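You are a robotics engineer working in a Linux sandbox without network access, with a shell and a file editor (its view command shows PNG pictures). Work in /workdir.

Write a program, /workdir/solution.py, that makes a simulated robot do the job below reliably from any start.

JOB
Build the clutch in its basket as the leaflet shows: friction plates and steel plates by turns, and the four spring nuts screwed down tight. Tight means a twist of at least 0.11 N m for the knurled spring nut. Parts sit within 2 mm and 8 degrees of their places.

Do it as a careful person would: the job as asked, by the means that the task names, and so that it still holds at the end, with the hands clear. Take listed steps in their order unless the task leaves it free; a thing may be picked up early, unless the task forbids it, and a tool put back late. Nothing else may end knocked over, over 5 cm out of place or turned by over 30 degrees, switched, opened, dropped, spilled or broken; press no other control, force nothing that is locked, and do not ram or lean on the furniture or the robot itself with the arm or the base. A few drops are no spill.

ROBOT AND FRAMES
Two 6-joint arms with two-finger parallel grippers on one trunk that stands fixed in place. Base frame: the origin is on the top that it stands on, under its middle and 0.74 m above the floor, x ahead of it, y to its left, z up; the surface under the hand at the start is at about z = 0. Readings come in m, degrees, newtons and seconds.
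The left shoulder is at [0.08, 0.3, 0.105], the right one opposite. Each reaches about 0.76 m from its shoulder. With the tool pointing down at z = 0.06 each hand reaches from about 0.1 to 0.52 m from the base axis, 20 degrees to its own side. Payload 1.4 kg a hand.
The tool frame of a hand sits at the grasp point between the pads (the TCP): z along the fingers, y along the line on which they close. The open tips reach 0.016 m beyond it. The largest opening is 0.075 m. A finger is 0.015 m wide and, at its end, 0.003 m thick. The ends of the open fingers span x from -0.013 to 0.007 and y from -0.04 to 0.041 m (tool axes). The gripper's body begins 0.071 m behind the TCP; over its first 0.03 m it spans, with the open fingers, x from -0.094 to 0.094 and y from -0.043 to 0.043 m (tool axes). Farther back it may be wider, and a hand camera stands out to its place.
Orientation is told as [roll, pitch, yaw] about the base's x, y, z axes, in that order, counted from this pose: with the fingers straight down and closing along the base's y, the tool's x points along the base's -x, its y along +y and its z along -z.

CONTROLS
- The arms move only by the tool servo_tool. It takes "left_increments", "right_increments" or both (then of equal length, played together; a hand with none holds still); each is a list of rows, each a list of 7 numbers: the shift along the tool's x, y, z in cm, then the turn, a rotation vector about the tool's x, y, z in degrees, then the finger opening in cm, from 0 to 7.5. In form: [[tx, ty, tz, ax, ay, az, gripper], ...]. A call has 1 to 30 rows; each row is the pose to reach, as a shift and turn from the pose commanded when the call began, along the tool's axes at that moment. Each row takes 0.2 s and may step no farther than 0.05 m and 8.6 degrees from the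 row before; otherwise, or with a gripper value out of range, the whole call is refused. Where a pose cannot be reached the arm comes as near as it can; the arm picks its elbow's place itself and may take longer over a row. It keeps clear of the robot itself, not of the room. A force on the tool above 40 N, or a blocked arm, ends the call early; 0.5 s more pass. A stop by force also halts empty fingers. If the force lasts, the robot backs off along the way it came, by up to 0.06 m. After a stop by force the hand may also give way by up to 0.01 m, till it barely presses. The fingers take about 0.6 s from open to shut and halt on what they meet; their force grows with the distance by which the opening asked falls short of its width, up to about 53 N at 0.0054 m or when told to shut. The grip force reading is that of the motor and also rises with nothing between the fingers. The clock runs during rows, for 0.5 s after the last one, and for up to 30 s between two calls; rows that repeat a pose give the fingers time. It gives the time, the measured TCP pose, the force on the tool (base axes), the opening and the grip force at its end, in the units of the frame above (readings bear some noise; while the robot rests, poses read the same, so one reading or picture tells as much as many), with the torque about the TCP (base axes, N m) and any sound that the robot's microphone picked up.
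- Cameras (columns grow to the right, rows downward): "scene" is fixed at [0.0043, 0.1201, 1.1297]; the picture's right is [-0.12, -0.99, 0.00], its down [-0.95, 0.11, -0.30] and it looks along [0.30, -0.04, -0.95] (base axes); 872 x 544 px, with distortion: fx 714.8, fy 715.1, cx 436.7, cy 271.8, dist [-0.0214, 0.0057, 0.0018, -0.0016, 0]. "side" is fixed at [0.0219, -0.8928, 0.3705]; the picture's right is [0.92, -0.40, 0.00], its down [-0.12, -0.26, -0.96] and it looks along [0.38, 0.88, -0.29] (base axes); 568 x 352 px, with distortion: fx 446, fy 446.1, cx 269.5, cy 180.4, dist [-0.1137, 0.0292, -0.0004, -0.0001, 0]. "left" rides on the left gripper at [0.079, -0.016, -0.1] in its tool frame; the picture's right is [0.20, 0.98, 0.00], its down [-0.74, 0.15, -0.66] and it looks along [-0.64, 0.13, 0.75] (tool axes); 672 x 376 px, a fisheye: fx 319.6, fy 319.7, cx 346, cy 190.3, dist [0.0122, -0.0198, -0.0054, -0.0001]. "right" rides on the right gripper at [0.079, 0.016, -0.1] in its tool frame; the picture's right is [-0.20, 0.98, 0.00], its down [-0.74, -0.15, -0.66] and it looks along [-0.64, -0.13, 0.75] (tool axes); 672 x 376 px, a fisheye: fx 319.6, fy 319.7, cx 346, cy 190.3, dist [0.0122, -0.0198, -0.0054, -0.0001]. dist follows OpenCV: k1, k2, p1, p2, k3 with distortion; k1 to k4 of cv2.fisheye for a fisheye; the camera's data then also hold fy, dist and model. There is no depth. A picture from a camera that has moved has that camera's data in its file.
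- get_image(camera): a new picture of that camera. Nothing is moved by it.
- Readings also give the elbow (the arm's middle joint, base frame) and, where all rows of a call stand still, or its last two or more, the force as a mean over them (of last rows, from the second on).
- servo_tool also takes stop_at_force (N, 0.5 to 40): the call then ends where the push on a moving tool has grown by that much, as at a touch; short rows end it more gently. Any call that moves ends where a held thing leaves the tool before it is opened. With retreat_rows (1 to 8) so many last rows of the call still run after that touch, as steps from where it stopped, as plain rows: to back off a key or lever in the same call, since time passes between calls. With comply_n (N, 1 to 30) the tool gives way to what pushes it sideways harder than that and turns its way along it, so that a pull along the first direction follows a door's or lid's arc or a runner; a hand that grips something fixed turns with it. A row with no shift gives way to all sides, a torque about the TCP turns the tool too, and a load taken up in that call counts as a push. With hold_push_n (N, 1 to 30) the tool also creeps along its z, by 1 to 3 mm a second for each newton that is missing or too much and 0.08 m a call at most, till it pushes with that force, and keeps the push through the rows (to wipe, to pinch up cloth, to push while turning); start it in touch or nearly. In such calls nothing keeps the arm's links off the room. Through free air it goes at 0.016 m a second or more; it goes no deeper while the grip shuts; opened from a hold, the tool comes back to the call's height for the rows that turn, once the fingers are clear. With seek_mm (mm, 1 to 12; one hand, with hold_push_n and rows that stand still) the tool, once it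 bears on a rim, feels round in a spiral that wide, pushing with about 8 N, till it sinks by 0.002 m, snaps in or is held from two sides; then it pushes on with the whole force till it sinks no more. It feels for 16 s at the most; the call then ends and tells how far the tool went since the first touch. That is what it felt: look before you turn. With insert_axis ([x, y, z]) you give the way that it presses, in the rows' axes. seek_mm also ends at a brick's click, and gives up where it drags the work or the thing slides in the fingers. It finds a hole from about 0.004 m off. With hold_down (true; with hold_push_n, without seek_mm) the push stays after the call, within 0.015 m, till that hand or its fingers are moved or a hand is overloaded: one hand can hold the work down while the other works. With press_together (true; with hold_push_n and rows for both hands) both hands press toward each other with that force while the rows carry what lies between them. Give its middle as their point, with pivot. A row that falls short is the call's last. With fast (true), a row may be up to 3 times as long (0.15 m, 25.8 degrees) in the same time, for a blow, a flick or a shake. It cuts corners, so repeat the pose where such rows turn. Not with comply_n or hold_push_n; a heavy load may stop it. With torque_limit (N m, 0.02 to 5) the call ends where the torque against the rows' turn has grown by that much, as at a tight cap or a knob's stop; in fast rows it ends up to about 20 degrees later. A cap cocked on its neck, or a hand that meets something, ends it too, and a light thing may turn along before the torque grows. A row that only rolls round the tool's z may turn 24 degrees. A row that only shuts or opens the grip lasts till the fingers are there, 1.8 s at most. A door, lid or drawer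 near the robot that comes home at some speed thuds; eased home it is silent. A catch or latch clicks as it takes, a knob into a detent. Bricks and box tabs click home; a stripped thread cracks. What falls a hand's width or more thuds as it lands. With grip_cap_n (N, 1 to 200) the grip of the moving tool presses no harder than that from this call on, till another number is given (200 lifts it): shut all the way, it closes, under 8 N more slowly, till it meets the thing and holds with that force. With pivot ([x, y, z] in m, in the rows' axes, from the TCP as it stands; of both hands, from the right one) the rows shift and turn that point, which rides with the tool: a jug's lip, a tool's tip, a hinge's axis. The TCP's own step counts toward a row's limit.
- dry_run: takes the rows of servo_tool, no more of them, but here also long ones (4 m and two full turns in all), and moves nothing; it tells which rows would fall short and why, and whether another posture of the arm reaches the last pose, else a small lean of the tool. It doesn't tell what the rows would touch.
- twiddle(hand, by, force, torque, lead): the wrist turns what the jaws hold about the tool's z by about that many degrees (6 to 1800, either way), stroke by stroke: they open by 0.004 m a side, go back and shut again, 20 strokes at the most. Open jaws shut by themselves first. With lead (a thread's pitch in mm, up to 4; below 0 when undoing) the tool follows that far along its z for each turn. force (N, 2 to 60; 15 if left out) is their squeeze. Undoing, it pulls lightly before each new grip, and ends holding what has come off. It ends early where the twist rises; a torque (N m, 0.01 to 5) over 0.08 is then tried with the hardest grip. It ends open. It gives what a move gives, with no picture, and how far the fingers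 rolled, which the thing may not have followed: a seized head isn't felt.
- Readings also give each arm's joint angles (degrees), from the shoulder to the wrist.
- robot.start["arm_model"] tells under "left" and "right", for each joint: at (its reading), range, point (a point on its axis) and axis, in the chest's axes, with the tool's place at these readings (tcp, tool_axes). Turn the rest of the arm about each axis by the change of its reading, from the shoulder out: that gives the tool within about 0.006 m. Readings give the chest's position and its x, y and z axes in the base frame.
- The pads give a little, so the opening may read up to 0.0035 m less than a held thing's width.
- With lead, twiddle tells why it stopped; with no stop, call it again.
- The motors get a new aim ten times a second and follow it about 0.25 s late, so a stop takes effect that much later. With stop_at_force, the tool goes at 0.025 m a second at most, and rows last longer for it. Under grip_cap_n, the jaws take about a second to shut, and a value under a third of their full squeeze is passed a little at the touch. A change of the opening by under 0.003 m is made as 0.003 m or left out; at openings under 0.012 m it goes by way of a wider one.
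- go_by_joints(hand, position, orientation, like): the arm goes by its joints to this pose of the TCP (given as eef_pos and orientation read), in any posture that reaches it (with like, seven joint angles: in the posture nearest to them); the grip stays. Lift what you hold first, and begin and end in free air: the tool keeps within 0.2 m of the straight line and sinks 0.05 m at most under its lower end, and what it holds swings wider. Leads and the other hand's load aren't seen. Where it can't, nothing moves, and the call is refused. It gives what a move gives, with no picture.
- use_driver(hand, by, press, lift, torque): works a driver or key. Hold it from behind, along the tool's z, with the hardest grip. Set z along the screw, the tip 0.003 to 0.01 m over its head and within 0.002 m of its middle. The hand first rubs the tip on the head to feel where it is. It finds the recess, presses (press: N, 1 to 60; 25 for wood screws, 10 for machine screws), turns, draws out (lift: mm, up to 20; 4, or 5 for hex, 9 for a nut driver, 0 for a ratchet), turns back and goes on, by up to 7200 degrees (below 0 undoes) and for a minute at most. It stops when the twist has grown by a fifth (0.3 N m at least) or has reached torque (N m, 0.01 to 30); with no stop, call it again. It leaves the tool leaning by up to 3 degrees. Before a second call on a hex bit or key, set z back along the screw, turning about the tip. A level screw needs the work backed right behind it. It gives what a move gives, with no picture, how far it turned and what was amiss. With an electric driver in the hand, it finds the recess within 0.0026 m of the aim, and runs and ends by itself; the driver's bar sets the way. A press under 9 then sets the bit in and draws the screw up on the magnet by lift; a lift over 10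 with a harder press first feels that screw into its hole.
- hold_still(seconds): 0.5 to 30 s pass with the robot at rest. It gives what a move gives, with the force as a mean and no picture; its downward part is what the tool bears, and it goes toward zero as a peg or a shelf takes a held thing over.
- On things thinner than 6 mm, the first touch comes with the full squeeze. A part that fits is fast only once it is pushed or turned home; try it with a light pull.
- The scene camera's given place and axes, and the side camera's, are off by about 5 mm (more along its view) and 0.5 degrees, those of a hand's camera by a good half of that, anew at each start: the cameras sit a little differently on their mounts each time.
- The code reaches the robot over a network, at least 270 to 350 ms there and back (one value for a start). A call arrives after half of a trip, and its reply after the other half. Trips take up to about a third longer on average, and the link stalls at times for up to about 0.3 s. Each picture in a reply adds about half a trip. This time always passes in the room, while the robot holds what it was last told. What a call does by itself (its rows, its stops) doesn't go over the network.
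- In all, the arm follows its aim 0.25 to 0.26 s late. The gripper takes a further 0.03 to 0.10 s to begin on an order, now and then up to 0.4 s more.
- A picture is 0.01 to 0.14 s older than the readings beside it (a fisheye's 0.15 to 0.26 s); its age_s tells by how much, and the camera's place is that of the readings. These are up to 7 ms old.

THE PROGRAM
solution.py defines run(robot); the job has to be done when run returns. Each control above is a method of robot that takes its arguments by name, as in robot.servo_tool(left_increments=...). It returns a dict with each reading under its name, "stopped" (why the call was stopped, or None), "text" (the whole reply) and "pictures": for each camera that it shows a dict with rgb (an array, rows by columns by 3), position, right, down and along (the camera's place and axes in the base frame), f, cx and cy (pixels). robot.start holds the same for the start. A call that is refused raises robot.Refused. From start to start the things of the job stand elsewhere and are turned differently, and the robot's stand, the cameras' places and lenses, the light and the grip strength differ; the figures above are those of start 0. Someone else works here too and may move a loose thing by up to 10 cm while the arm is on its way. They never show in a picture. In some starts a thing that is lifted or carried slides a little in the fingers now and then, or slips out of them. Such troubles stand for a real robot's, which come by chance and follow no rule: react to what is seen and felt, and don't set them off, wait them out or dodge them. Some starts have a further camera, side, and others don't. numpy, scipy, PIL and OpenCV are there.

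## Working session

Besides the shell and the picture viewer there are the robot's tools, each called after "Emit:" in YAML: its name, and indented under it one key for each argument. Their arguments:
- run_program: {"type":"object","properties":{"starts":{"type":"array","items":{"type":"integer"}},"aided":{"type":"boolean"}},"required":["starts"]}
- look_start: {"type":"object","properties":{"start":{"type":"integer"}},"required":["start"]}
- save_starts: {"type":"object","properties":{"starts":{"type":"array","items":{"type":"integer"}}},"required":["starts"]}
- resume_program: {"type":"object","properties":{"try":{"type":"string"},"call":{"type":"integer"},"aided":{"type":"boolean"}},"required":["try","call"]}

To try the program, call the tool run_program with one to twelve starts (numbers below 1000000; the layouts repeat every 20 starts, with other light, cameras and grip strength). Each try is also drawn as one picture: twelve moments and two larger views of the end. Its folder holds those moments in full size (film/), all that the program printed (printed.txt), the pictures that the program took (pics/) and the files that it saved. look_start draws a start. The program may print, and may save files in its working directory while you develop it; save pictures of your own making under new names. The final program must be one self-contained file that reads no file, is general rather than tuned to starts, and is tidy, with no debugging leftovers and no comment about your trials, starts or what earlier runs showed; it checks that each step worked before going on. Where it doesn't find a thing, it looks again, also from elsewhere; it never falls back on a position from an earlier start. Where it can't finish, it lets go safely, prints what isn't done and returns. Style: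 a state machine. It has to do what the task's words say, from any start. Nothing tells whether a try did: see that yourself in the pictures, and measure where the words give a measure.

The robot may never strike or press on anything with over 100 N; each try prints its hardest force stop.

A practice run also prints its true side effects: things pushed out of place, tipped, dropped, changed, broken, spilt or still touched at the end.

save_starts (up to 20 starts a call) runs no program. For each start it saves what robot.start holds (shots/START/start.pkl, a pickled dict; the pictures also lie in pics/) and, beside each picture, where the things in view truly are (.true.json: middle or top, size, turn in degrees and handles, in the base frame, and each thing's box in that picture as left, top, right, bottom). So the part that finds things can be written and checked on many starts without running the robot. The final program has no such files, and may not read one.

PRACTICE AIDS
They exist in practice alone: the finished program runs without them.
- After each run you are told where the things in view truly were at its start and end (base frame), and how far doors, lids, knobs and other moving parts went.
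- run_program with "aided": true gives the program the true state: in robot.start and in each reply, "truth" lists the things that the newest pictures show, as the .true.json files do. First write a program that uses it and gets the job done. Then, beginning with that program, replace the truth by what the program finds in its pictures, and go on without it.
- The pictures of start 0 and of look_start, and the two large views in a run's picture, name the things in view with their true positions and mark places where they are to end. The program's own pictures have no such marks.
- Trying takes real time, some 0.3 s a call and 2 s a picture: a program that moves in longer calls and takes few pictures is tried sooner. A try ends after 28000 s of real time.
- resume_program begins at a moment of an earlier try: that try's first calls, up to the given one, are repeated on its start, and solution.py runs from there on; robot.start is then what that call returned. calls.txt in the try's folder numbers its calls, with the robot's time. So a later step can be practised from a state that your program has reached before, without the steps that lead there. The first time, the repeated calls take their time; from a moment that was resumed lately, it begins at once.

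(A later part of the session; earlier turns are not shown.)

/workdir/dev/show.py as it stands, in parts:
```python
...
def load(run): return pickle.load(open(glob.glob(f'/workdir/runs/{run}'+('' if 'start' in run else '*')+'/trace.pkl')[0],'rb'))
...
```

Emit:
run_program:
  starts: [300,301,302,303,304,305,306,307,308,309,310,311]

```text
start 300: the program ran to its end; ended at 3638 s after 1612 calls; force stops 0; side effects: none; picture: runs/043_start300/film.png
truly, at the start (base frame, m): clutch basket middle [0.31, 0.06, 0.035], turned -90.0 degrees; hub spacer middle [0.568, 0.337, 0.004], turned 127.0 degrees; clutch hub middle [0.466, 0.07, 0.032], turned -87.0 degrees; friction plate middle [0.286, 0.476, 0.019], turned -92.0 degrees; steel plate middle [0.296, -0.182, 0.018], turned -89.0 degrees; friction plate middle [0.28, 0.332, 0.019], turned -92.0 degrees; steel plate middle [0.298, -0.326, 0.018], turned -89.0 degrees; friction plate middle [0.43, 0.471, 0.019], turned -92.0 degrees; steel plate middle [0.44, -0.18, 0.018], turned -89.0 degrees; friction plate middle [0.424, 0.327, 0.019], turned -92.0 degrees; red pressure plate middle [0.441, -0.401, 0.021], turned -87.0 degrees; lifter bearing middle [0.497, -0.023, 0.006], turned -103.0 degrees; lifter pin middle [0.322, -0.05, 0.013], turned -128.0 degrees; clutch spring middle [0.224, 0.222, 0.02], turned -34.0 degrees; clutch spring middle [0.203, 0.059, 0.011], turned 91.0 degrees; clutch spring middle [0.315, 0.21, 0.02], turned -26.0 degrees
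truly, at the end (base frame, m): clutch basket middle [0.31, 0.06, 0.035], turned -90.0 degrees; clutch hub middle [0.31, 0.06, 0.072], turned -91.0 degrees; friction plate middle [0.31, 0.06, 0.051], turned -89.0 degrees; steel plate middle [0.31, 0.06, 0.048], turned -179.0 degrees; friction plate middle [0.31, 0.06, 0.046], turned -89.0 degrees; steel plate middle [0.31, 0.06, 0.053], turned -179.0 degrees; friction plate middle [0.31, 0.06, 0.061], turned -89.0 degrees; steel plate middle [0.31, 0.06, 0.059], turned -179.0 degrees; friction plate middle [0.31, 0.06, 0.056], turned -89.0 degrees; red pressure plate middle [0.31, 0.06, 0.075], turned 90.0 degrees; lifter bearing middle [0.31, 0.06, 0.087], turned -76.0 degrees; lifter pin middle [0.31, 0.06, 0.093], turned 60.0 degrees; clutch spring middle [0.331, 0.08, 0.082], turned 150.0 degrees; clutch spring middle [0.289, 0.04, 0.082], turned 92.0 degrees; clutch spring middle [0.33, 0.04, 0.082], turned -151.0 degrees; knurled spring nut middle [0.33, 0.039, 0.101], turned -3.0 degrees
lower: the spring does not go in
The clutch is built and its four nuts are tight.

start 301: the program ran to its end; ended at 4128 s after 1752 calls; force stops 0; side effects: none; picture: runs/043_start301/film.png
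truly, at the start (base frame, m): clutch basket middle [0.305, -0.037, 0.035], turned -91.0 degrees; hub spacer middle [0.101, 0.032, 0.004], turned 13.0 degrees; clutch hub middle [0.466, 0.004, 0.032], turned -92.0 degrees; friction plate middle [0.289, 0.35, 0.019], turned -92.0 degrees; steel plate middle [0.263, -0.316, 0.018], turned -92.0 degrees; friction plate middle [0.284, 0.206, 0.019], turned -92.0 degrees; steel plate middle [0.259, -0.459, 0.018], turned -92.0 degrees; friction plate middle [0.433, 0.344, 0.019], turned -92.0 degrees; steel plate middle [0.407, -0.32, 0.018], turned -92.0 degrees; friction plate middle [0.428, 0.2, 0.019], turned -92.0 degrees; red pressure plate middle [0.424, -0.442, 0.027], turned -101.0 degrees; lifter bearing middle [0.407, -0.222, 0.015], turned -92.0 degrees; lifter pin middle [0.207, -0.217, 0.022], turned -13.0 degrees; clutch spring middle [0.185, 0.04, 0.011], turned -53.0 degrees; clutch spring middle [0.283, 0.108, 0.02], turned -92.0 degrees; clutch spring middle [0.321, 0.064, 0.011], turned -12.0 degrees
truly, at the end (base frame, m): clutch basket middle [0.305, -0.037, 0.035], turned -91.0 degrees; hub spacer middle [0.305, -0.037, 0.036], turned 46.0 degrees; clutch hub middle [0.304, -0.037, 0.072], turned 86.0 degrees; friction plate middle [0.305, -0.038, 0.051], turned -31.0 degrees; steel plate middle [0.304, -0.037, 0.053], turned 178.0 degrees; friction plate middle [0.305, -0.038, 0.046], turned 89.0 degrees; steel plate middle [0.304, -0.037, 0.048], turned -2.0 degrees; friction plate middle [0.305, -0.038, 0.056], turned -91.0 degrees; steel plate middle [0.304, -0.037, 0.059], turned 178.0 degrees; friction plate middle [0.305, -0.038, 0.061], turned -91.0 degrees; red pressure plate middle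 [0.304, -0.038, 0.075], turned -93.0 degrees; lifter bearing middle [0.304, -0.038, 0.087], turned 153.0 degrees; lifter pin middle [0.304, -0.038, 0.093], turned 158.0 degrees; clutch spring middle [0.286, -0.016, 0.082], turned -70.0 degrees; clutch spring middle [0.283, -0.056, 0.082], turned -64.0 degrees; clutch spring middle [0.323, -0.059, 0.082], turned 27.0 degrees
study_load: the hub slipped out
lower: the bearing does not go in
lower: the bearing does not go in
lower: the bearing does not go in
The clutch is built and its four nuts are tight.

start 302: the program ran to its end; ended at 1560 s after 876 calls; force stops 0; side effects: none; picture: runs/043_start302/film.png
truly, at the start (base frame, m): clutch basket middle [0.265, 0.072, 0.035], turned -3.0 degrees; hub spacer middle [0.596, 0.368, 0.004], turned 179.0 degrees; clutch hub middle [0.47, 0.06, 0.032], turned -90.0 degrees; friction plate middle [0.279, 0.438, 0.019], turned -90.0 degrees; steel plate middle [0.282, -0.196, 0.018], turned -96.0 degrees; friction plate middle [0.278, 0.294, 0.019], turned -90.0 degrees; steel plate middle [0.268, -0.339, 0.018], turned -96.0 degrees; friction plate middle [0.423, 0.437, 0.019], turned -90.0 degrees; steel plate middle [0.425, -0.21, 0.018], turned -96.0 degrees; friction plate middle [0.422, 0.293, 0.019], turned -90.0 degrees; red pressure plate middle [0.475, -0.386, 0.022], turned 102.0 degrees; lifter bearing middle [0.487, -0.031, 0.006], turned -159.0 degrees; lifter pin middle [0.473, 0.141, 0.013], turned -136.0 degrees; clutch spring middle [0.151, 0.147, 0.011], turned 110.0 degrees; clutch spring middle [0.281, 0.196, 0.02], turned -90.0 degrees; clutch spring middle [0.327, 0.195, 0.02], turned -90.0 degrees
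truly, at the end (base frame, m): clutch basket middle [0.265, 0.072, 0.035], turned -3.0 degrees; hub spacer middle [0.638, 0.303, 0.004], turned -177.0 degrees; clutch hub middle [0.47, 0.06, 0.032], turned -90.0 degrees; friction plate middle [0.279, 0.438, 0.019], turned -90.0 degrees; steel plate middle [0.282, -0.196, 0.018], turned -96.0 degrees; friction plate middle [0.278, 0.294, 0.019], turned -90.0 degrees; steel plate middle [0.268, -0.339, 0.018], turned -96.0 degrees; friction plate middle [0.423, 0.437, 0.019], turned -90.0 degrees; steel plate middle [0.425, -0.21, 0.018], turned -96.0 degrees; friction plate middle [0.422, 0.293, 0.019], turned -90.0 degrees; red pressure plate middle [0.475, -0.386, 0.022], turned 102.0 degrees; lifter bearing middle [0.487, -0.031, 0.006], turned -159.0 degrees; lifter pin middle [0.473, 0.141, 0.013], turned -136.0 degrees; clutch spring middle [0.151, 0.147, 0.011], turned 110.0 degrees; clutch spring middle [0.281, 0.196, 0.02], turned -90.0 degrees; clutch spring middle [0.327, 0.195, 0.02], turned -90.0 degrees
pick: the spacer is not where it was
pick: the fingers missed the spacer
Not done: spacer, hub, friction plate, steel plate, friction plate, steel plate, friction plate, steel plate, friction plate, pressure plate, bearing, pin, spring, spring, spring, spring, nut, nut, nut, nut

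start 303: the program ran to its end; ended at 4385 s after 1858 calls; force stops 0; side effects: none; picture: runs/043_start303/film.png
truly, at the start (base frame, m): clutch basket middle [0.324, -0.036, 0.035], turned -90.0 degrees; hub spacer middle [0.643, 0.227, 0.004], turned -5.0 degrees; clutch hub middle [0.469, -0.047, 0.032], turned -90.0 degrees; friction plate middle [0.284, 0.342, 0.019], turned -95.0 degrees; steel plate middle [0.285, -0.268, 0.018], turned -94.0 degrees; friction plate middle [0.271, 0.199, 0.019], turned -95.0 degrees; steel plate middle [0.274, -0.412, 0.018], turned -94.0 degrees; friction plate middle [0.427, 0.33, 0.019], turned -95.0 degrees; steel plate middle [0.429, -0.279, 0.018], turned -94.0 degrees; friction plate middle [0.415, 0.186, 0.019], turned -95.0 degrees; red pressure plate middle [0.417, -0.395, 0.029], turned 165.0 degrees; lifter bearing middle [0.127, -0.2, 0.006], turned 16.0 degrees; lifter pin middle [0.199, -0.112, 0.013], turned 38.0 degrees; clutch spring middle [0.128, 0.171, 0.011], turned 22.0 degrees; clutch spring middle [0.276, 0.087, 0.02], turned 83.0 degrees; clutch spring middle [0.324, 0.081, 0.02], turned 72.0 degrees
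truly, at the end (base frame, m): clutch basket middle [0.324, -0.036, 0.035], turned -90.0 degrees; clutch hub middle [0.324, -0.036, 0.072], turned -93.0 degrees; friction plate middle [0.324, -0.036, 0.051], turned 90.0 degrees; steel plate middle [0.324, -0.036, 0.053], turned 179.0 degrees; friction plate middle [0.324, -0.036, 0.046], turned 90.0 degrees; steel plate middle [0.324, -0.036, 0.048], turned 179.0 degrees; friction plate middle [0.324, -0.036, 0.056], turned -90.0 degrees; steel plate middle [0.324, -0.036, 0.059], turned 179.0 degrees; friction plate middle [0.324, -0.036, 0.061], turned 90.0 degrees; red pressure plate middle [0.324, -0.036, 0.075], turned 179.0 degrees; lifter bearing middle [0.324, -0.036, 0.087], turned 39.0 degrees; lifter pin middle [0.324, -0.036, 0.093], turned 162.0 degrees; clutch spring middle [0.345, -0.016, 0.082], turned -86.0 degrees; clutch spring middle [0.304, -0.015, 0.082], turned -92.0 degrees; clutch spring middle [0.303, -0.055, 0.082], turned 123.0 degrees; clutch spring middle [0.343, -0.057, 0.082], turned -31.0 degrees
align: the spring could not be lined up
The clutch is built and its four nuts are tight.

start 304: the program ran to its end; ended at 3691 s after 1584 calls; force stops 0; side effects: none; picture: runs/043_start304/film.png
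truly, at the start (base frame, m): clutch basket middle [0.313, 0.058, 0.035], turned -91.0 degrees; hub spacer middle [0.247, 0.168, 0.011], turned 174.0 degrees; clutch hub middle [0.469, 0.079, 0.032], turned -89.0 degrees; friction plate middle [0.283, 0.44, 0.019], turned -90.0 degrees; steel plate middle [0.262, -0.193, 0.018], turned -89.0 degrees; friction plate middle [0.283, 0.296, 0.019], turned -90.0 degrees; steel plate middle [0.266, -0.337, 0.018], turned -89.0 degrees; friction plate middle [0.427, 0.44, 0.019], turned -90.0 degrees; steel plate middle [0.406, -0.189, 0.018], turned -89.0 degrees; friction plate middle [0.427, 0.296, 0.019], turned -90.0 degrees; red pressure plate middle [0.406, -0.304, 0.029], turned 96.0 degrees; lifter bearing middle [0.551, -0.343, 0.006], turned 132.0 degrees; lifter pin middle [0.51, -0.211, 0.013], turned 164.0 degrees; clutch spring middle [0.168, 0.159, 0.011], turned -57.0 degrees; clutch spring middle [0.207, 0.069, 0.011], turned 42.0 degrees; clutch spring middle [0.33, 0.158, 0.011], turned -3.0 degrees
truly, at the end (base frame, m): clutch basket middle [0.313, 0.058, 0.035], turned -91.0 degrees; clutch hub middle [0.313, 0.059, 0.072], turned -93.0 degrees; friction plate middle [0.313, 0.059, 0.046], turned -90.0 degrees; steel plate middle [0.313, 0.059, 0.048], turned 179.0 degrees; friction plate middle [0.313, 0.059, 0.051], turned -90.0 degrees; steel plate middle [0.313, 0.059, 0.053], turned 179.0 degrees; friction plate middle [0.313, 0.059, 0.061], turned -90.0 degrees; steel plate middle [0.313, 0.059, 0.059], turned 179.0 degrees; friction plate middle [0.313, 0.059, 0.056], turned -90.0 degrees; red pressure plate middle [0.313, 0.059, 0.075], turned 179.0 degrees; lifter bearing middle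 [0.312, 0.058, 0.087], turned -165.0 degrees; lifter pin middle [0.312, 0.058, 0.093], turned -158.0 degrees; clutch spring middle [0.333, 0.078, 0.082], turned 150.0 degrees; clutch spring middle [0.292, 0.08, 0.082], turned 118.0 degrees; clutch spring middle [0.291, 0.04, 0.082], turned 112.0 degrees; clutch spring middle [0.332, 0.037, 0.082], turned 120.0 degrees
The clutch is built and its four nuts are tight.

start 305: the program ran to its end; ended at 4147 s after 1786 calls; force stops 0; side effects: none; picture: runs/043_start305/film.png
truly, at the start (base frame, m): clutch basket middle [0.31, 0.06, 0.035], turned -90.0 degrees; hub spacer middle [0.205, 0.095, 0.004], turned -94.0 degrees; clutch hub middle [0.47, 0.06, 0.032], turned -90.0 degrees; friction plate middle [0.283, 0.44, 0.019], turned -90.0 degrees; steel plate middle [0.266, -0.213, 0.018], turned -87.0 degrees; friction plate middle [0.283, 0.296, 0.019], turned -90.0 degrees; steel plate middle [0.274, -0.356, 0.018], turned -87.0 degrees; friction plate middle [0.427, 0.44, 0.019], turned -90.0 degrees; steel plate middle [0.41, -0.205, 0.018], turned -87.0 degrees; friction plate middle [0.427, 0.296, 0.019], turned -90.0 degrees; red pressure plate middle [0.39, -0.414, 0.022], turned -15.0 degrees; lifter bearing middle [0.118, 0.001, 0.006], turned -82.0 degrees; lifter pin middle [0.536, -0.195, 0.013], turned 32.0 degrees; clutch spring middle [0.138, 0.123, 0.011], turned -38.0 degrees; clutch spring middle [0.286, 0.198, 0.02], turned -90.0 degrees; clutch spring middle [0.326, 0.164, 0.011], turned 70.0 degrees
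truly, at the end (base frame, m): clutch basket middle [0.31, 0.06, 0.035], turned -90.0 degrees; hub spacer middle [0.31, 0.06, 0.036], turned 74.0 degrees; clutch hub middle [0.31, 0.06, 0.072], turned -91.0 degrees; friction plate middle [0.31, 0.06, 0.046], turned -89.0 degrees; steel plate middle [0.31, 0.06, 0.048], turned 179.0 degrees; friction plate middle [0.31, 0.06, 0.051], turned 91.0 degrees; steel plate middle [0.31, 0.06, 0.053], turned 179.0 degrees; friction plate middle [0.31, 0.06, 0.061], turned -89.0 degrees; steel plate middle [0.31, 0.06, 0.059], turned 179.0 degrees; friction plate middle [0.31, 0.06, 0.056], turned -89.0 degrees; red pressure plate middle [0.31, 0.06, 0.075], turned 179.0 degrees; lifter bearing middle [0.31, 0.06, 0.087], turned -158.0 degrees; lifter pin middle [0.31, 0.059, 0.093], turned 63.0 degrees; clutch spring middle [0.331, 0.079, 0.082], turned 178.0 degrees; clutch spring middle [0.291, 0.08, 0.082], turned -7.0 degrees; clutch spring middle [0.289, 0.04, 0.082], turned -152.0 degrees
inspect: no spacer at [192.  95.  14.]
align: the spring could not be lined up
align: the spring could not be lined up
align: the spring could not be lined up
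The clutch is built and its four nuts are tight.

start 306: the program ran to its end; ended at 3773 s after 1720 calls; force stops 0; side effects: none; picture: runs/043_start306/film.png
truly, at the start (base frame, m): clutch basket middle [0.31, 0.11, 0.035], turned -90.0 degrees; hub spacer middle [0.471, 0.266, 0.01], turned -127.0 degrees; clutch hub middle [0.465, 0.132, 0.032], turned -85.0 degrees; friction plate middle [0.261, 0.506, 0.019], turned -80.0 degrees; steel plate middle [0.292, -0.141, 0.018], turned -89.0 degrees; friction plate middle [0.287, 0.365, 0.019], turned -80.0 degrees; steel plate middle [0.293, -0.285, 0.018], turned -89.0 degrees; friction plate middle [0.403, 0.532, 0.019], turned -80.0 degrees; steel plate middle [0.436, -0.14, 0.018], turned -89.0 degrees; friction plate middle [0.429, 0.391, 0.019], turned -80.0 degrees; red pressure plate middle [0.467, -0.255, 0.027], turned -26.0 degrees; lifter bearing middle [0.481, 0.021, 0.006], turned 171.0 degrees; lifter pin middle [0.182, 0.085, 0.013], turned -66.0 degrees; clutch spring middle [0.135, 0.172, 0.011], turned 159.0 degrees; clutch spring middle [0.328, 0.229, 0.008], turned -169.0 degrees; clutch spring middle [0.376, 0.238, 0.008], turned 10.0 degrees
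truly, at the end (base frame, m): clutch basket middle [0.31, 0.11, 0.035], turned -90.0 degrees; hub spacer middle [0.31, 0.11, 0.036], turned 152.0 degrees; clutch hub middle [0.31, 0.11, 0.072], turned 88.0 degrees; steel plate middle [0.31, 0.11, 0.053], turned 0.0 degrees; friction plate middle [0.31, 0.11, 0.051], turned -89.0 degrees; steel plate middle [0.31, 0.11, 0.048], turned 180.0 degrees; friction plate middle [0.31, 0.11, 0.061], turned -89.0 degrees; friction plate middle [0.31, 0.11, 0.056], turned -89.0 degrees; red pressure plate middle [0.31, 0.11, 0.075], turned -1.0 degrees; lifter bearing middle [0.31, 0.11, 0.087], turned -105.0 degrees; lifter pin middle [0.31, 0.11, 0.093], turned -31.0 degrees; clutch spring middle [0.331, 0.13, 0.082], turned 179.0 degrees; clutch spring middle [0.29, 0.131, 0.082], turned -75.0 degrees; clutch spring middle [0.289, 0.09, 0.082], turned 44.0 degrees; clutch spring middle [0.329, 0.088, 0.082], turned -13.0 degrees; knurled spring nut middle [0.29, 0.131, 0.101], turned 133.0 degrees
The clutch is built and its four nuts are tight.

start 307: the program ran to its end; ended at 3675 s after 1594 calls; force stops 1, the hardest at 40 N; side effects: none; picture: runs/043_start307/film.png
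truly, at the start (base frame, m): clutch basket middle [0.296, 0.001, 0.035], turned -91.0 degrees; hub spacer middle [0.485, 0.201, 0.013], turned 25.0 degrees; clutch hub middle [0.464, -0.017, 0.032], turned -93.0 degrees; friction plate middle [0.248, 0.417, 0.019], turned -79.0 degrees; steel plate middle [0.284, -0.25, 0.018], turned -84.0 degrees; friction plate middle [0.277, 0.276, 0.019], turned -79.0 degrees; steel plate middle [0.298, -0.393, 0.018], turned -84.0 degrees; friction plate middle [0.389, 0.445, 0.019], turned -79.0 degrees; steel plate middle [0.427, -0.235, 0.018], turned -84.0 degrees; friction plate middle [0.418, 0.304, 0.019], turned -79.0 degrees; red pressure plate middle [0.416, -0.404, 0.027], turned -118.0 degrees; lifter bearing middle [0.415, -0.138, 0.015], turned -84.0 degrees; lifter pin middle [0.22, -0.18, 0.022], turned 106.0 degrees; clutch spring middle [0.118, 0.098, 0.011], turned -165.0 degrees; clutch spring middle [0.313, 0.164, 0.02], turned 89.0 degrees; clutch spring middle [0.344, 0.189, 0.02], turned -79.0 degrees
truly, at the end (base frame, m): clutch basket middle [0.296, 0.001, 0.035], turned -91.0 degrees; hub spacer middle [0.295, 0.001, 0.036], turned -8.0 degrees; clutch hub middle [0.295, 0.001, 0.072], turned -93.0 degrees; friction plate middle [0.295, 0.001, 0.046], turned -91.0 degrees; steel plate middle [0.296, 0.001, 0.053], turned 179.0 degrees; friction plate middle [0.295, 0.001, 0.051], turned 89.0 degrees; steel plate middle [0.296, 0.001, 0.048], turned -1.0 degrees; friction plate middle [0.296, 0.001, 0.061], turned -91.0 degrees; steel plate middle [0.296, 0.001, 0.059], turned 179.0 degrees; friction plate middle [0.296, 0.001, 0.056], turned -91.0 degrees; red pressure plate middle [0.296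, 0.001, 0.075], turned 89.0 degrees; lifter bearing middle [0.295, 0.001, 0.087], turned 146.0 degrees; lifter pin middle [0.296, 0.001, 0.093], turned -8.0 degrees; clutch spring middle [0.316, -0.02, 0.082], turned 152.0 degrees; clutch spring middle [0.276, 0.022, 0.082], turned 115.0 degrees; clutch spring middle [0.275, -0.019, 0.082], turned -144.0 degrees
The clutch is built and its four nuts are tight.

start 308: the program ran to its end; ended at 3614 s after 1601 calls; force stops 0; side effects: none; picture: runs/043_start308/film.png
truly, at the start (base frame, m): clutch basket middle [0.308, 0.069, 0.035], turned -92.0 degrees; hub spacer middle [0.48, 0.148, 0.004], turned -153.0 degrees; clutch hub middle [0.47, 0.06, 0.032], turned -90.0 degrees; friction plate middle [0.29, 0.457, 0.019], turned -86.0 degrees; steel plate middle [0.274, -0.198, 0.018], turned -90.0 degrees; friction plate middle [0.299, 0.313, 0.019], turned -86.0 degrees; steel plate middle [0.274, -0.342, 0.018], turned -90.0 degrees; friction plate middle [0.434, 0.465, 0.019], turned -86.0 degrees; steel plate middle [0.418, -0.198, 0.018], turned -90.0 degrees; friction plate middle [0.443, 0.322, 0.019], turned -86.0 degrees; red pressure plate middle [0.426, -0.398, 0.024], turned -14.0 degrees; lifter bearing middle [0.57, -0.187, 0.006], turned 25.0 degrees; lifter pin middle [0.511, -0.102, 0.013], turned -42.0 degrees; clutch spring middle [0.156, 0.15, 0.011], turned 101.0 degrees; clutch spring middle [0.308, 0.215, 0.02], turned -86.0 degrees; clutch spring middle [0.354, 0.218, 0.02], turned -86.0 degrees
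truly, at the end (base frame, m): clutch basket middle [0.308, 0.069, 0.035], turned -92.0 degrees; hub spacer middle [0.308, 0.069, 0.036], turned 76.0 degrees; clutch hub middle [0.308, 0.069, 0.072], turned -94.0 degrees; friction plate middle [0.308, 0.069, 0.051], turned -91.0 degrees; steel plate middle [0.308, 0.069, 0.048], turned 178.0 degrees; friction plate middle [0.308, 0.069, 0.046], turned -91.0 degrees; steel plate middle [0.308, 0.069, 0.053], turned 178.0 degrees; friction plate middle [0.308, 0.069, 0.061], turned -91.0 degrees; steel plate middle [0.308, 0.069, 0.059], turned 178.0 degrees; friction plate middle [0.308, 0.069, 0.056], turned -91.0 degrees; red pressure plate middle [0.308, 0.069, 0.075], turned 178.0 degrees; lifter bearing middle [0.308, 0.069, 0.087], turned 69.0 degrees; lifter pin middle [0.308, 0.069, 0.093], turned -140.0 degrees; clutch spring middle [0.329, 0.088, 0.082], turned 113.0 degrees; clutch spring middle [0.289, 0.09, 0.082], turned -7.0 degrees; clutch spring middle [0.287, 0.049, 0.082], turned -152.0 degrees
The clutch is built and its four nuts are tight.

start 309: the program ran to its end; ended at 3926 s after 1694 calls; force stops 0; side effects: none; picture: runs/043_start309/film.png
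truly, at the start (base frame, m): clutch basket middle [0.291, 0.058, 0.035], turned -90.0 degrees; hub spacer middle [0.444, 0.143, 0.004], turned 94.0 degrees; clutch hub middle [0.47, 0.06, 0.032], turned -90.0 degrees; friction plate middle [0.283, 0.44, 0.019], turned -90.0 degrees; steel plate middle [0.282, -0.212, 0.018], turned -94.0 degrees; friction plate middle [0.283, 0.296, 0.019], turned -90.0 degrees; steel plate middle [0.273, -0.356, 0.018], turned -94.0 degrees; friction plate middle [0.427, 0.44, 0.019], turned -90.0 degrees; steel plate middle [0.426, -0.223, 0.018], turned -94.0 degrees; friction plate middle [0.427, 0.296, 0.019], turned -90.0 degrees; red pressure plate middle [0.478, -0.355, 0.026], turned 179.0 degrees; lifter bearing middle [0.393, -0.368, 0.015], turned -8.0 degrees; lifter pin middle [0.492, -0.02, 0.013], turned -160.0 degrees; clutch spring middle [0.199, 0.249, 0.011], turned -32.0 degrees; clutch spring middle [0.278, 0.152, 0.008], turned -178.0 degrees; clutch spring middle [0.182, 0.11, 0.011], turned 22.0 degrees
truly, at the end (base frame, m): clutch basket middle [0.291, 0.058, 0.035], turned -90.0 degrees; hub spacer middle [0.291, 0.058, 0.036], turned 21.0 degrees; clutch hub middle [0.291, 0.057, 0.072], turned -94.0 degrees; friction plate middle [0.291, 0.057, 0.046], turned -91.0 degrees; steel plate middle [0.291, 0.057, 0.048], turned 178.0 degrees; friction plate middle [0.291, 0.057, 0.051], turned 89.0 degrees; steel plate middle [0.291, 0.057, 0.053], turned 178.0 degrees; friction plate middle [0.291, 0.057, 0.061], turned -91.0 degrees; steel plate middle [0.291, 0.057, 0.059], turned 178.0 degrees; friction plate middle [0.291, 0.057, 0.056], turned -91.0 degrees; red pressure plate middle [0.291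, 0.057, 0.075], turned 178.0 degrees; lifter bearing middle [0.291, 0.057, 0.087], turned -78.0 degrees; lifter pin middle [0.291, 0.057, 0.093], turned -9.0 degrees; clutch spring middle [0.312, 0.076, 0.082], turned 144.0 degrees; clutch spring middle [0.31, 0.036, 0.082], turned -63.0 degrees; clutch spring middle [0.271, 0.079, 0.082], turned -62.0 degrees
The clutch is built and its four nuts are tight.

start 310: the program ran to its end; ended at 3620 s after 1589 calls; force stops 0; side effects: none; picture: runs/043_start310/film.png
truly, at the start (base frame, m): clutch basket middle [0.278, 0.067, 0.035], turned 9.0 degrees; hub spacer middle [0.454, 0.167, 0.004], turned -80.0 degrees; clutch hub middle [0.462, 0.055, 0.032], turned -93.0 degrees; friction plate middle [0.282, 0.492, 0.019], turned -97.0 degrees; steel plate middle [0.283, -0.177, 0.018], turned -90.0 degrees; friction plate middle [0.265, 0.349, 0.019], turned -97.0 degrees; steel plate middle [0.283, -0.321, 0.018], turned -90.0 degrees; friction plate middle [0.425, 0.475, 0.019], turned -97.0 degrees; steel plate middle [0.427, -0.177, 0.018], turned -90.0 degrees; friction plate middle [0.408, 0.332, 0.019], turned -97.0 degrees; red pressure plate middle [0.436, -0.366, 0.026], turned -142.0 degrees; lifter bearing middle [0.563, -0.236, 0.006], turned 7.0 degrees; lifter pin middle [0.449, -0.262, 0.022], turned 27.0 degrees; clutch spring middle [0.166, 0.251, 0.008], turned -99.0 degrees; clutch spring middle [0.256, 0.251, 0.02], turned -97.0 degrees; clutch spring middle [0.302, 0.246, 0.02], turned -97.0 degrees
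truly, at the end (base frame, m): clutch basket middle [0.278, 0.067, 0.035], turned 9.0 degrees; hub spacer middle [0.278, 0.067, 0.036], turned 15.0 degrees; clutch hub middle [0.277, 0.067, 0.072], turned 97.0 degrees; friction plate middle [0.278, 0.067, 0.046], turned -170.0 degrees; steel plate middle [0.277, 0.067, 0.048], turned 98.0 degrees; friction plate middle [0.278, 0.067, 0.051], turned 130.0 degrees; steel plate middle [0.277, 0.067, 0.053], turned -82.0 degrees; friction plate middle [0.278, 0.067, 0.061], turned -170.0 degrees; steel plate middle [0.277, 0.067, 0.059], turned -82.0 degrees; friction plate middle [0.278, 0.067, 0.056], turned -170.0 degrees; red pressure plate middle [0.277, 0.067, 0.075], turned -82.0 degrees; lifter bearing middle [0.277, 0.067, 0.087], turned 69.0 degrees; lifter pin middle [0.277, 0.068, 0.093], turned 165.0 degrees; clutch spring middle [0.3, 0.05, 0.082], turned -82.0 degrees; clutch spring middle [0.26, 0.045, 0.082], turned 98.0 degrees; clutch spring middle [0.295, 0.089, 0.082], turned 91.0 degrees
align: the left arm stopped short: stopped in row 9 (left hand): the held thing left the tool; the commanded pose is now the measured one
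The clutch is built and its four nuts are tight.

start 311: the program ran to its end; ended at 4460 s after 1928 calls; force stops 0; side effects: none; picture: runs/043_start311/film.png
truly, at the start (base frame, m): clutch basket middle [0.257, 0.002, 0.035], turned -89.0 degrees; hub spacer middle [0.131, 0.033, 0.004], turned -16.0 degrees; clutch hub middle [0.41, -0.008, 0.032], turned -90.0 degrees; friction plate middle [0.219, 0.422, 0.019], turned -90.0 degrees; steel plate middle [0.223, -0.25, 0.018], turned -95.0 degrees; friction plate middle [0.218, 0.278, 0.019], turned -90.0 degrees; steel plate middle [0.21, -0.394, 0.018], turned -95.0 degrees; friction plate middle [0.363, 0.421, 0.019], turned -90.0 degrees; steel plate middle [0.366, -0.263, 0.018], turned -95.0 degrees; friction plate middle [0.362, 0.277, 0.019], turned -90.0 degrees; red pressure plate middle [0.414, -0.369, 0.024], turned 89.0 degrees; lifter bearing middle [0.38, -0.169, 0.015], turned 81.0 degrees; lifter pin middle [0.414, -0.472, 0.022], turned 66.0 degrees; clutch spring middle [0.107, 0.175, 0.011], turned -171.0 degrees; clutch spring middle [0.114, 0.094, 0.011], turned -159.0 degrees; clutch spring middle [0.266, 0.18, 0.02], turned -90.0 degrees
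truly, at the end (base frame, m): clutch basket middle [0.257, 0.002, 0.035], turned -89.0 degrees; hub spacer middle [0.257, 0.003, 0.036], turned -66.0 degrees; clutch hub middle [0.257, 0.002, 0.072], turned 88.0 degrees; friction plate middle [0.257, 0.002, 0.056], turned 92.0 degrees; steel plate middle [0.257, 0.002, 0.059], turned 180.0 degrees; friction plate middle [0.257, 0.002, 0.061], turned 92.0 degrees; steel plate middle [0.257, 0.002, 0.053], turned 180.0 degrees; friction plate middle [0.257, 0.002, 0.051], turned -88.0 degrees; steel plate middle [0.257, 0.002, 0.048], turned 180.0 degrees; friction plate middle [0.257, 0.002, 0.046], turned -88.0 degrees; red pressure plate middle [0.257, 0.002, 0.075], turned 180.0 degrees; lifter bearing middle [0.257, 0.002, 0.087], turned 0.0 degrees; lifter pin middle [0.257, 0.002, 0.093], turned 30.0 degrees; clutch spring middle [0.277, 0.022, 0.082], turned 157.0 degrees; clutch spring middle [0.276, -0.018, 0.082], turned 157.0 degrees; clutch spring middle [0.236, -0.017, 0.082], turned -95.0 degrees
lower: the pin does not go in
pick: the left arm stopped short: out of reach or blocked
pick: the left arm stopped short: out of reach or blocked
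pick: the left arm stopped short: out of reach or blocked
pick: the left arm stopped short: out of reach or blocked
pick: the right arm stopped short: out of reach or blocked
pick: the left arm stopped short: out of reach or blocked
pick: the right arm stopped short: out of reach or blocked
The clutch is built and its four nuts are tight.
```

```bash
cd /workdir; ls runs/043_start302 runs/043_start302/pics | head -80; sed -n 1,400p runs/043_start302/calls.txt | cut -c1-160 | awk 'NR>90' | head -120
```

```text
runs/043_start302:
calls.txt
film
film.png
pics
printed.txt
solution.py

runs/043_start302/pics:
000_left.json
000_left.png
000_right.json
000_right.png
000_scene.json
000_scene.png
000_side.json
000_side.png
012_scene.json
012_scene.png
018_left.json
018_left.png
023_left.json
023_left.png
028_left.json
028_left.png
032_left.json
032_left.png
038_left.json
038_left.png
043_left.json
043_left.png
048_left.json
048_left.png
053_left.json
053_left.png
057_left.json
057_left.png
069_right.json
069_right.png
074_right.json
074_right.png
078_right.json
078_right.png
083_right.json
083_right.png
088_right.json
088_right.png
092_right.json
092_right.png
097_right.json
097_right.png
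102_right.json
102_right.png
106_right.json
106_right.png
111_scene.json
111_scene.png
117_left.json
117_left.png
122_left.json
122_left.png
131_left.json
131_left.png
140_scene.json
140_scene.png
146_left.json
146_left.png
150_left.json
150_left.png
159_left.json
159_left.png
178_scene.json
178_scene.png
183_scene.json
183_scene.png
187_left.json
187_left.png
191_left.json
191_left.png
196_left.json
91 160.4 s dry_run
92 161.0 s dry_run
93 167.9 s servo_tool
94 169.1 s servo_tool
95 169.5 s get_image
96 170.2 s dry_run
97 170.7 s dry_run
98 172.3 s servo_tool
99 176.4 s servo_tool
100 176.7 s get_image
101 182.0 s dry_run
102 182.3 s dry_run
103 182.6 s dry_run
104 182.8 s dry_run
105 183.2 s dry_run
106 183.6 s dry_run
107 188.1 s servo_tool
108 188.5 s get_image
109 190.7 s servo_tool
110 192.9 s servo_tool
111 195.6 s servo_tool
112 196.1 s dry_run
113 203.0 s servo_tool
114 204.2 s servo_tool
115 204.6 s get_image
116 206.3 s dry_run
117 206.9 s dry_run
118 213.7 s servo_tool
119 215.4 s servo_tool
120 215.7 s get_image
121 216.4 s dry_run
122 216.8 s dry_run
123 221.6 s servo_tool
124 221.9 s get_image
125 224.5 s dry_run
126 224.9 s dry_run
127 225.3 s dry_run
128 225.6 s dry_run
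129 225.9 s dry_run
130 226.3 s dry_run
131 232.0 s servo_tool
132 232.4 s get_image
133 234.9 s servo_tool
134 237.5 s servo_tool
135 239.2 s servo_tool
136 241.7 s servo_tool
137 243.4 s servo_tool
138 245.9 s servo_tool
139 247.7 s servo_tool
140 250.1 s servo_tool
141 251.5 s servo_tool
142 253.3 s servo_tool
143 255.6 s servo_tool
144 258.1 s servo_tool
145 261.1 s servo_tool
146 261.6 s dry_run
147 268.5 s servo_tool
148 270.1 s servo_tool
149 270.4 s get_image
150 272.0 s dry_run
151 274.9 s servo_tool
152 275.2 s dry_run
153 278.0 s servo_tool
154 278.5 s get_image
155 280.1 s dry_run
156 280.6 s dry_run
157 285.4 s servo_tool
158 285.7 s get_image
159 286.4 s dry_run
160 286.8 s dry_run
161 291.6 s servo_tool
162 292.0 s get_image
163 292.6 s dry_run
164 293.0 s dry_run
165 297.0 s servo_tool
166 297.4 s get_image
167 298.2 s dry_run
168 298.5 s dry_run
169 301.0 s servo_tool
170 303.0 s servo_tool
171 303.3 s get_image
172 304.0 s dry_run
173 304.4 s dry_run
174 311.2 s servo_tool
175 313.0 s servo_tool
176 313.3 s get_image
177 314.0 s dry_run
178 314.5 s dry_run
179 318.9 s servo_tool
180 319.2 s get_image
181 319.9 s dry_run
182 320.4 s dry_run
183 325.7 s servo_tool
184 326.1 s get_image
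185 326.7 s dry_run
186 327.1 s dry_run
187 334.0 s servo_tool
188 334.3 s get_image
189 335.0 s dry_run
190 335.4 s dry_run
191 337.9 s servo_tool
192 338.3 s get_image
193 338.9 s dry_run
194 339.4 s dry_run
195 345.4 s servo_tool
196 345.8 s get_image
197 346.6 s dry_run
198 353.4 s servo_tool
199 355.4 s servo_tool
200 355.9 s dry_run
201 356.3 s dry_run
202 363.0 s servo_tool
203 363.4 s get_image
204 364.1 s dry_run
205 370.8 s servo_tool
206 371.2 s dry_run
207 371.7 s dry_run
208 377.6 s servo_tool
209 377.8 s get_image
210 378.4 s dry_run
```

View /workdir/runs/043_start302/film.png

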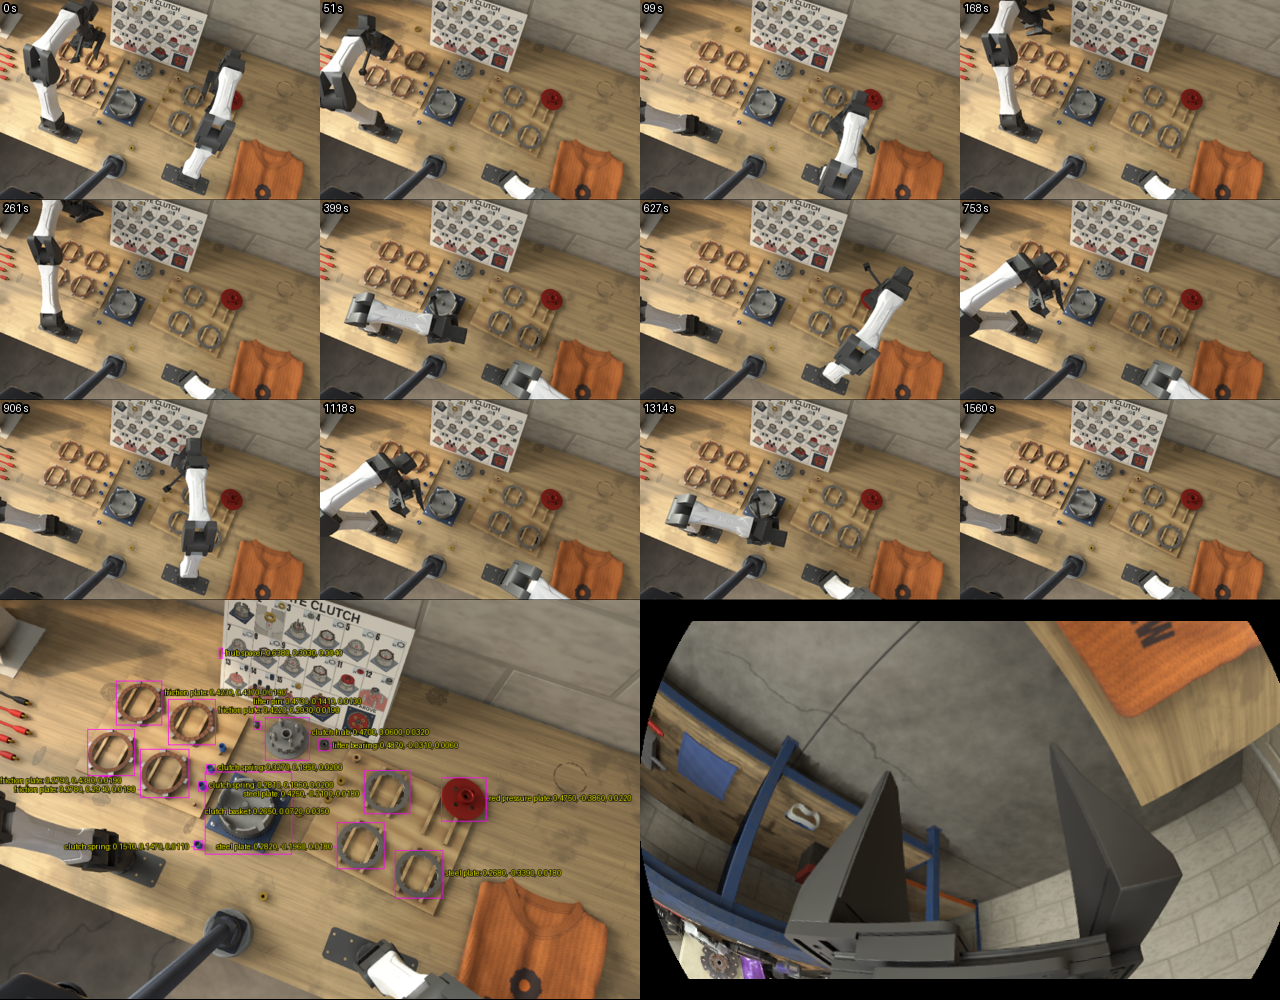

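```bash
cd /workdir; cat > tmp/mp.py <<'E'
import sys,glob,cv2,numpy as np
run=sys.argv[1]; names=sys.argv[2].split(','); cols=int(sys.argv[3]); sc=float(sys.argv[4])
ims=[]
for n in names:
    f=glob.glob(f'/workdir/runs/{run}/pics/{int(n):03d}_*.png')[0]; im=cv2.imread(f); im=cv2.resize(im,(int(672*sc),int(376*sc)),interpolation=cv2.INTER_AREA)
    cv2.putText(im,f.split('/')[-1][:-4],(4,14),0,.5,(0,255,255),1); ims.append(im)
while len(ims)%cols: ims.append(ims[0]*0)
cv2.imwrite('/workdir/tmp/a.png',np.vstack([np.hstack(ims[i:i+cols]) for i in range(0,len(ims),cols)]))
E
rm -f tmp/a.png; python3 tmp/mp.py 043_start302 117,122,131,146,150,159 2 0.9; ls runs/043_start302/pics | grep png | tr '\n' ' '
```

```text
000_left.png 000_right.png 000_scene.png 000_side.png 012_scene.png 018_left.png 023_left.png 028_left.png 032_left.png 038_left.png 043_left.png 048_left.png 053_left.png 057_left.png 069_right.png 074_right.png 078_right.png 083_right.png 088_right.png 092_right.png 097_right.png 102_right.png 106_right.png 111_scene.png 117_left.png 122_left.png 131_left.png 140_scene.png 146_left.png 150_left.png 159_left.png 178_scene.png 183_scene.png 187_left.png 191_left.png 196_left.png 201_left.png 207_left.png 211_left.png 215_left.png 220_left.png 224_left.png 228_left.png 236_right.png 243_left.png 248_left.png 253_left.png 260_left.png 265_left.png 274_right.png 278_right.png 282_right.png 287_right.png 292_scene.png 296_left.png 300_left.png 304_left.png 310_left.png 315_left.png 319_left.png 323_left.png 328_left.png 332_left.png 336_left.png 345_right.png 354_left.png 358_left.png 362_left.png 368_left.png 374_left.png 383_right.png 387_right.png 392_right.png 396_right.png 401_scene.png 405_left.png 409_left.png 413_left.png 418_left.png 424_left.png 428_left.png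 432_left.png 436_left.png 440_left.png 444_left.png 452_right.png 458_left.png 463_left.png 469_left.png 475_left.png 480_left.png 488_right.png 493_right.png 497_right.png 501_right.png 506_scene.png 510_left.png 514_left.png 518_left.png 523_left.png 528_left.png 532_left.png 537_left.png 541_left.png 545_left.png 549_left.png 558_right.png 566_left.png 571_left.png 576_left.png 582_left.png 588_left.png 597_right.png 601_right.png 605_right.png 609_right.png 614_scene.png 618_left.png 622_left.png 626_left.png 631_left.png 636_left.png 640_left.png 644_left.png 649_left.png 653_left.png 657_left.png 664_right.png 670_left.png 675_left.png 681_left.png 687_left.png 692_left.png 700_right.png 704_right.png 708_right.png 712_right.png 718_scene.png 722_left.png 726_left.png 730_left.png 735_left.png 741_left.png 745_left.png 749_left.png 753_left.png 758_left.png 762_left.png 770_right.png 778_left.png 783_left.png 788_left.png 795_left.png 800_left.png 809_right.png 813_right.png 817_right.png 821_right.png 826_scene.png 830_left.png 834_left.png 838_left.png 843_left.png 849_left.png 853_left.png 857_left.png 861_left.png 865_left.png 869_left.png 877_right.png 883_left.png 888_left.png 893_left.png 899_left.png 904_left.png 912_right.png 917_right.png 921_right.png 925_right.png 
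```

View /workdir/tmp/a.png

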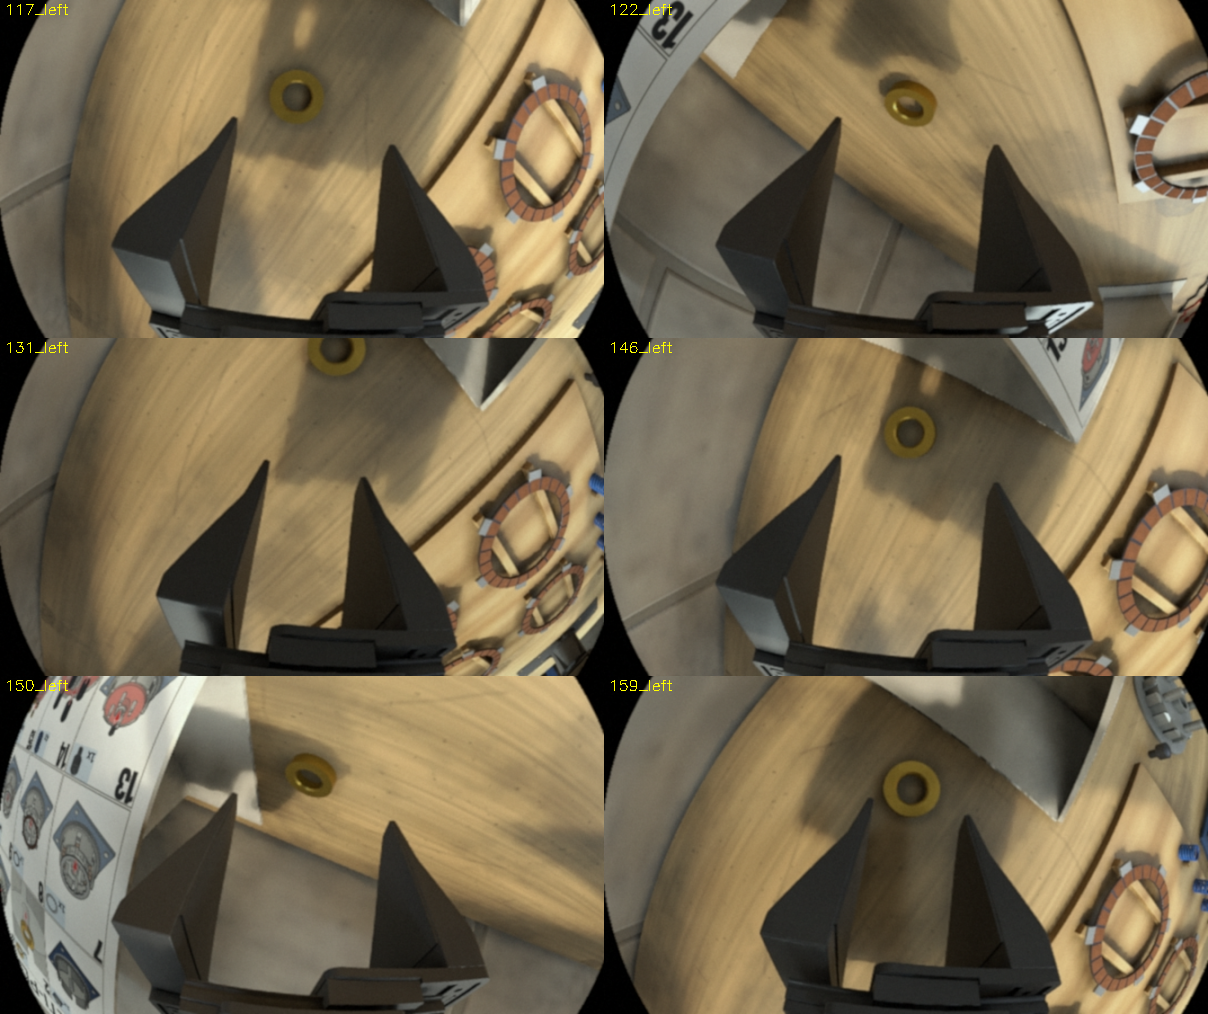

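```bash
cd /workdir; rm -f tmp/a.png; python3 tmp/mp.py 043_start302 140,178,187,191,196,201,207,211,215 3 0.62; sed -n 130,150p runs/043_start302/calls.txt | tr '\n' ';'; python3 - <<'E'
import json
for n in ('117','131','146','159'):
    j=json.load(open(f'/workdir/runs/043_start302/pics/{n}_left.json')); print(n,{k:j[k] for k in j if k in('position','along')})
E
sed -n 1,278p src/b_shape.py | grep -n -A22 "def leaflet_shape"
```

```text
130 226.3 s dry_run;131 232.0 s servo_tool;132 232.4 s get_image;133 234.9 s servo_tool;134 237.5 s servo_tool;135 239.2 s servo_tool;136 241.7 s servo_tool;137 243.4 s servo_tool;138 245.9 s servo_tool;139 247.7 s servo_tool;140 250.1 s servo_tool;141 251.5 s servo_tool;142 253.3 s servo_tool;143 255.6 s servo_tool;144 258.1 s servo_tool;145 261.1 s servo_tool;146 261.6 s dry_run;147 268.5 s servo_tool;148 270.1 s servo_tool;149 270.4 s get_image;150 272.0 s dry_run;117 {'position': [0.5748, 0.343, 0.1822], 'along': [-0.0593, 0.3292, -0.9424]}
131 {'position': [0.6175, 0.3349, 0.1788], 'along': [-0.2429, 0.3457, -0.9064]}
146 {'position': [0.565, 0.2924, 0.1832], 'along': [0.1972, 0.3341, -0.9216]}
159 {'position': [0.6091, 0.3427, 0.1748], 'along': [-0.0395, -0.007, -0.9992]}
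271:def leaflet_shape():
272-    """The card's face, with z up along it from the middle of its foot, and what stands behind it."""
273-    s = Shape()
274-    s.line((0, -210, 0), (0, 210, 0), 80)
275-    for y in (-210, 210):
276-        s.line((0, y, 0), (0, y, 297), 40)
277-    s.block((90, 0, 148.5), (90, 210, 148.5))
278-    return s
```

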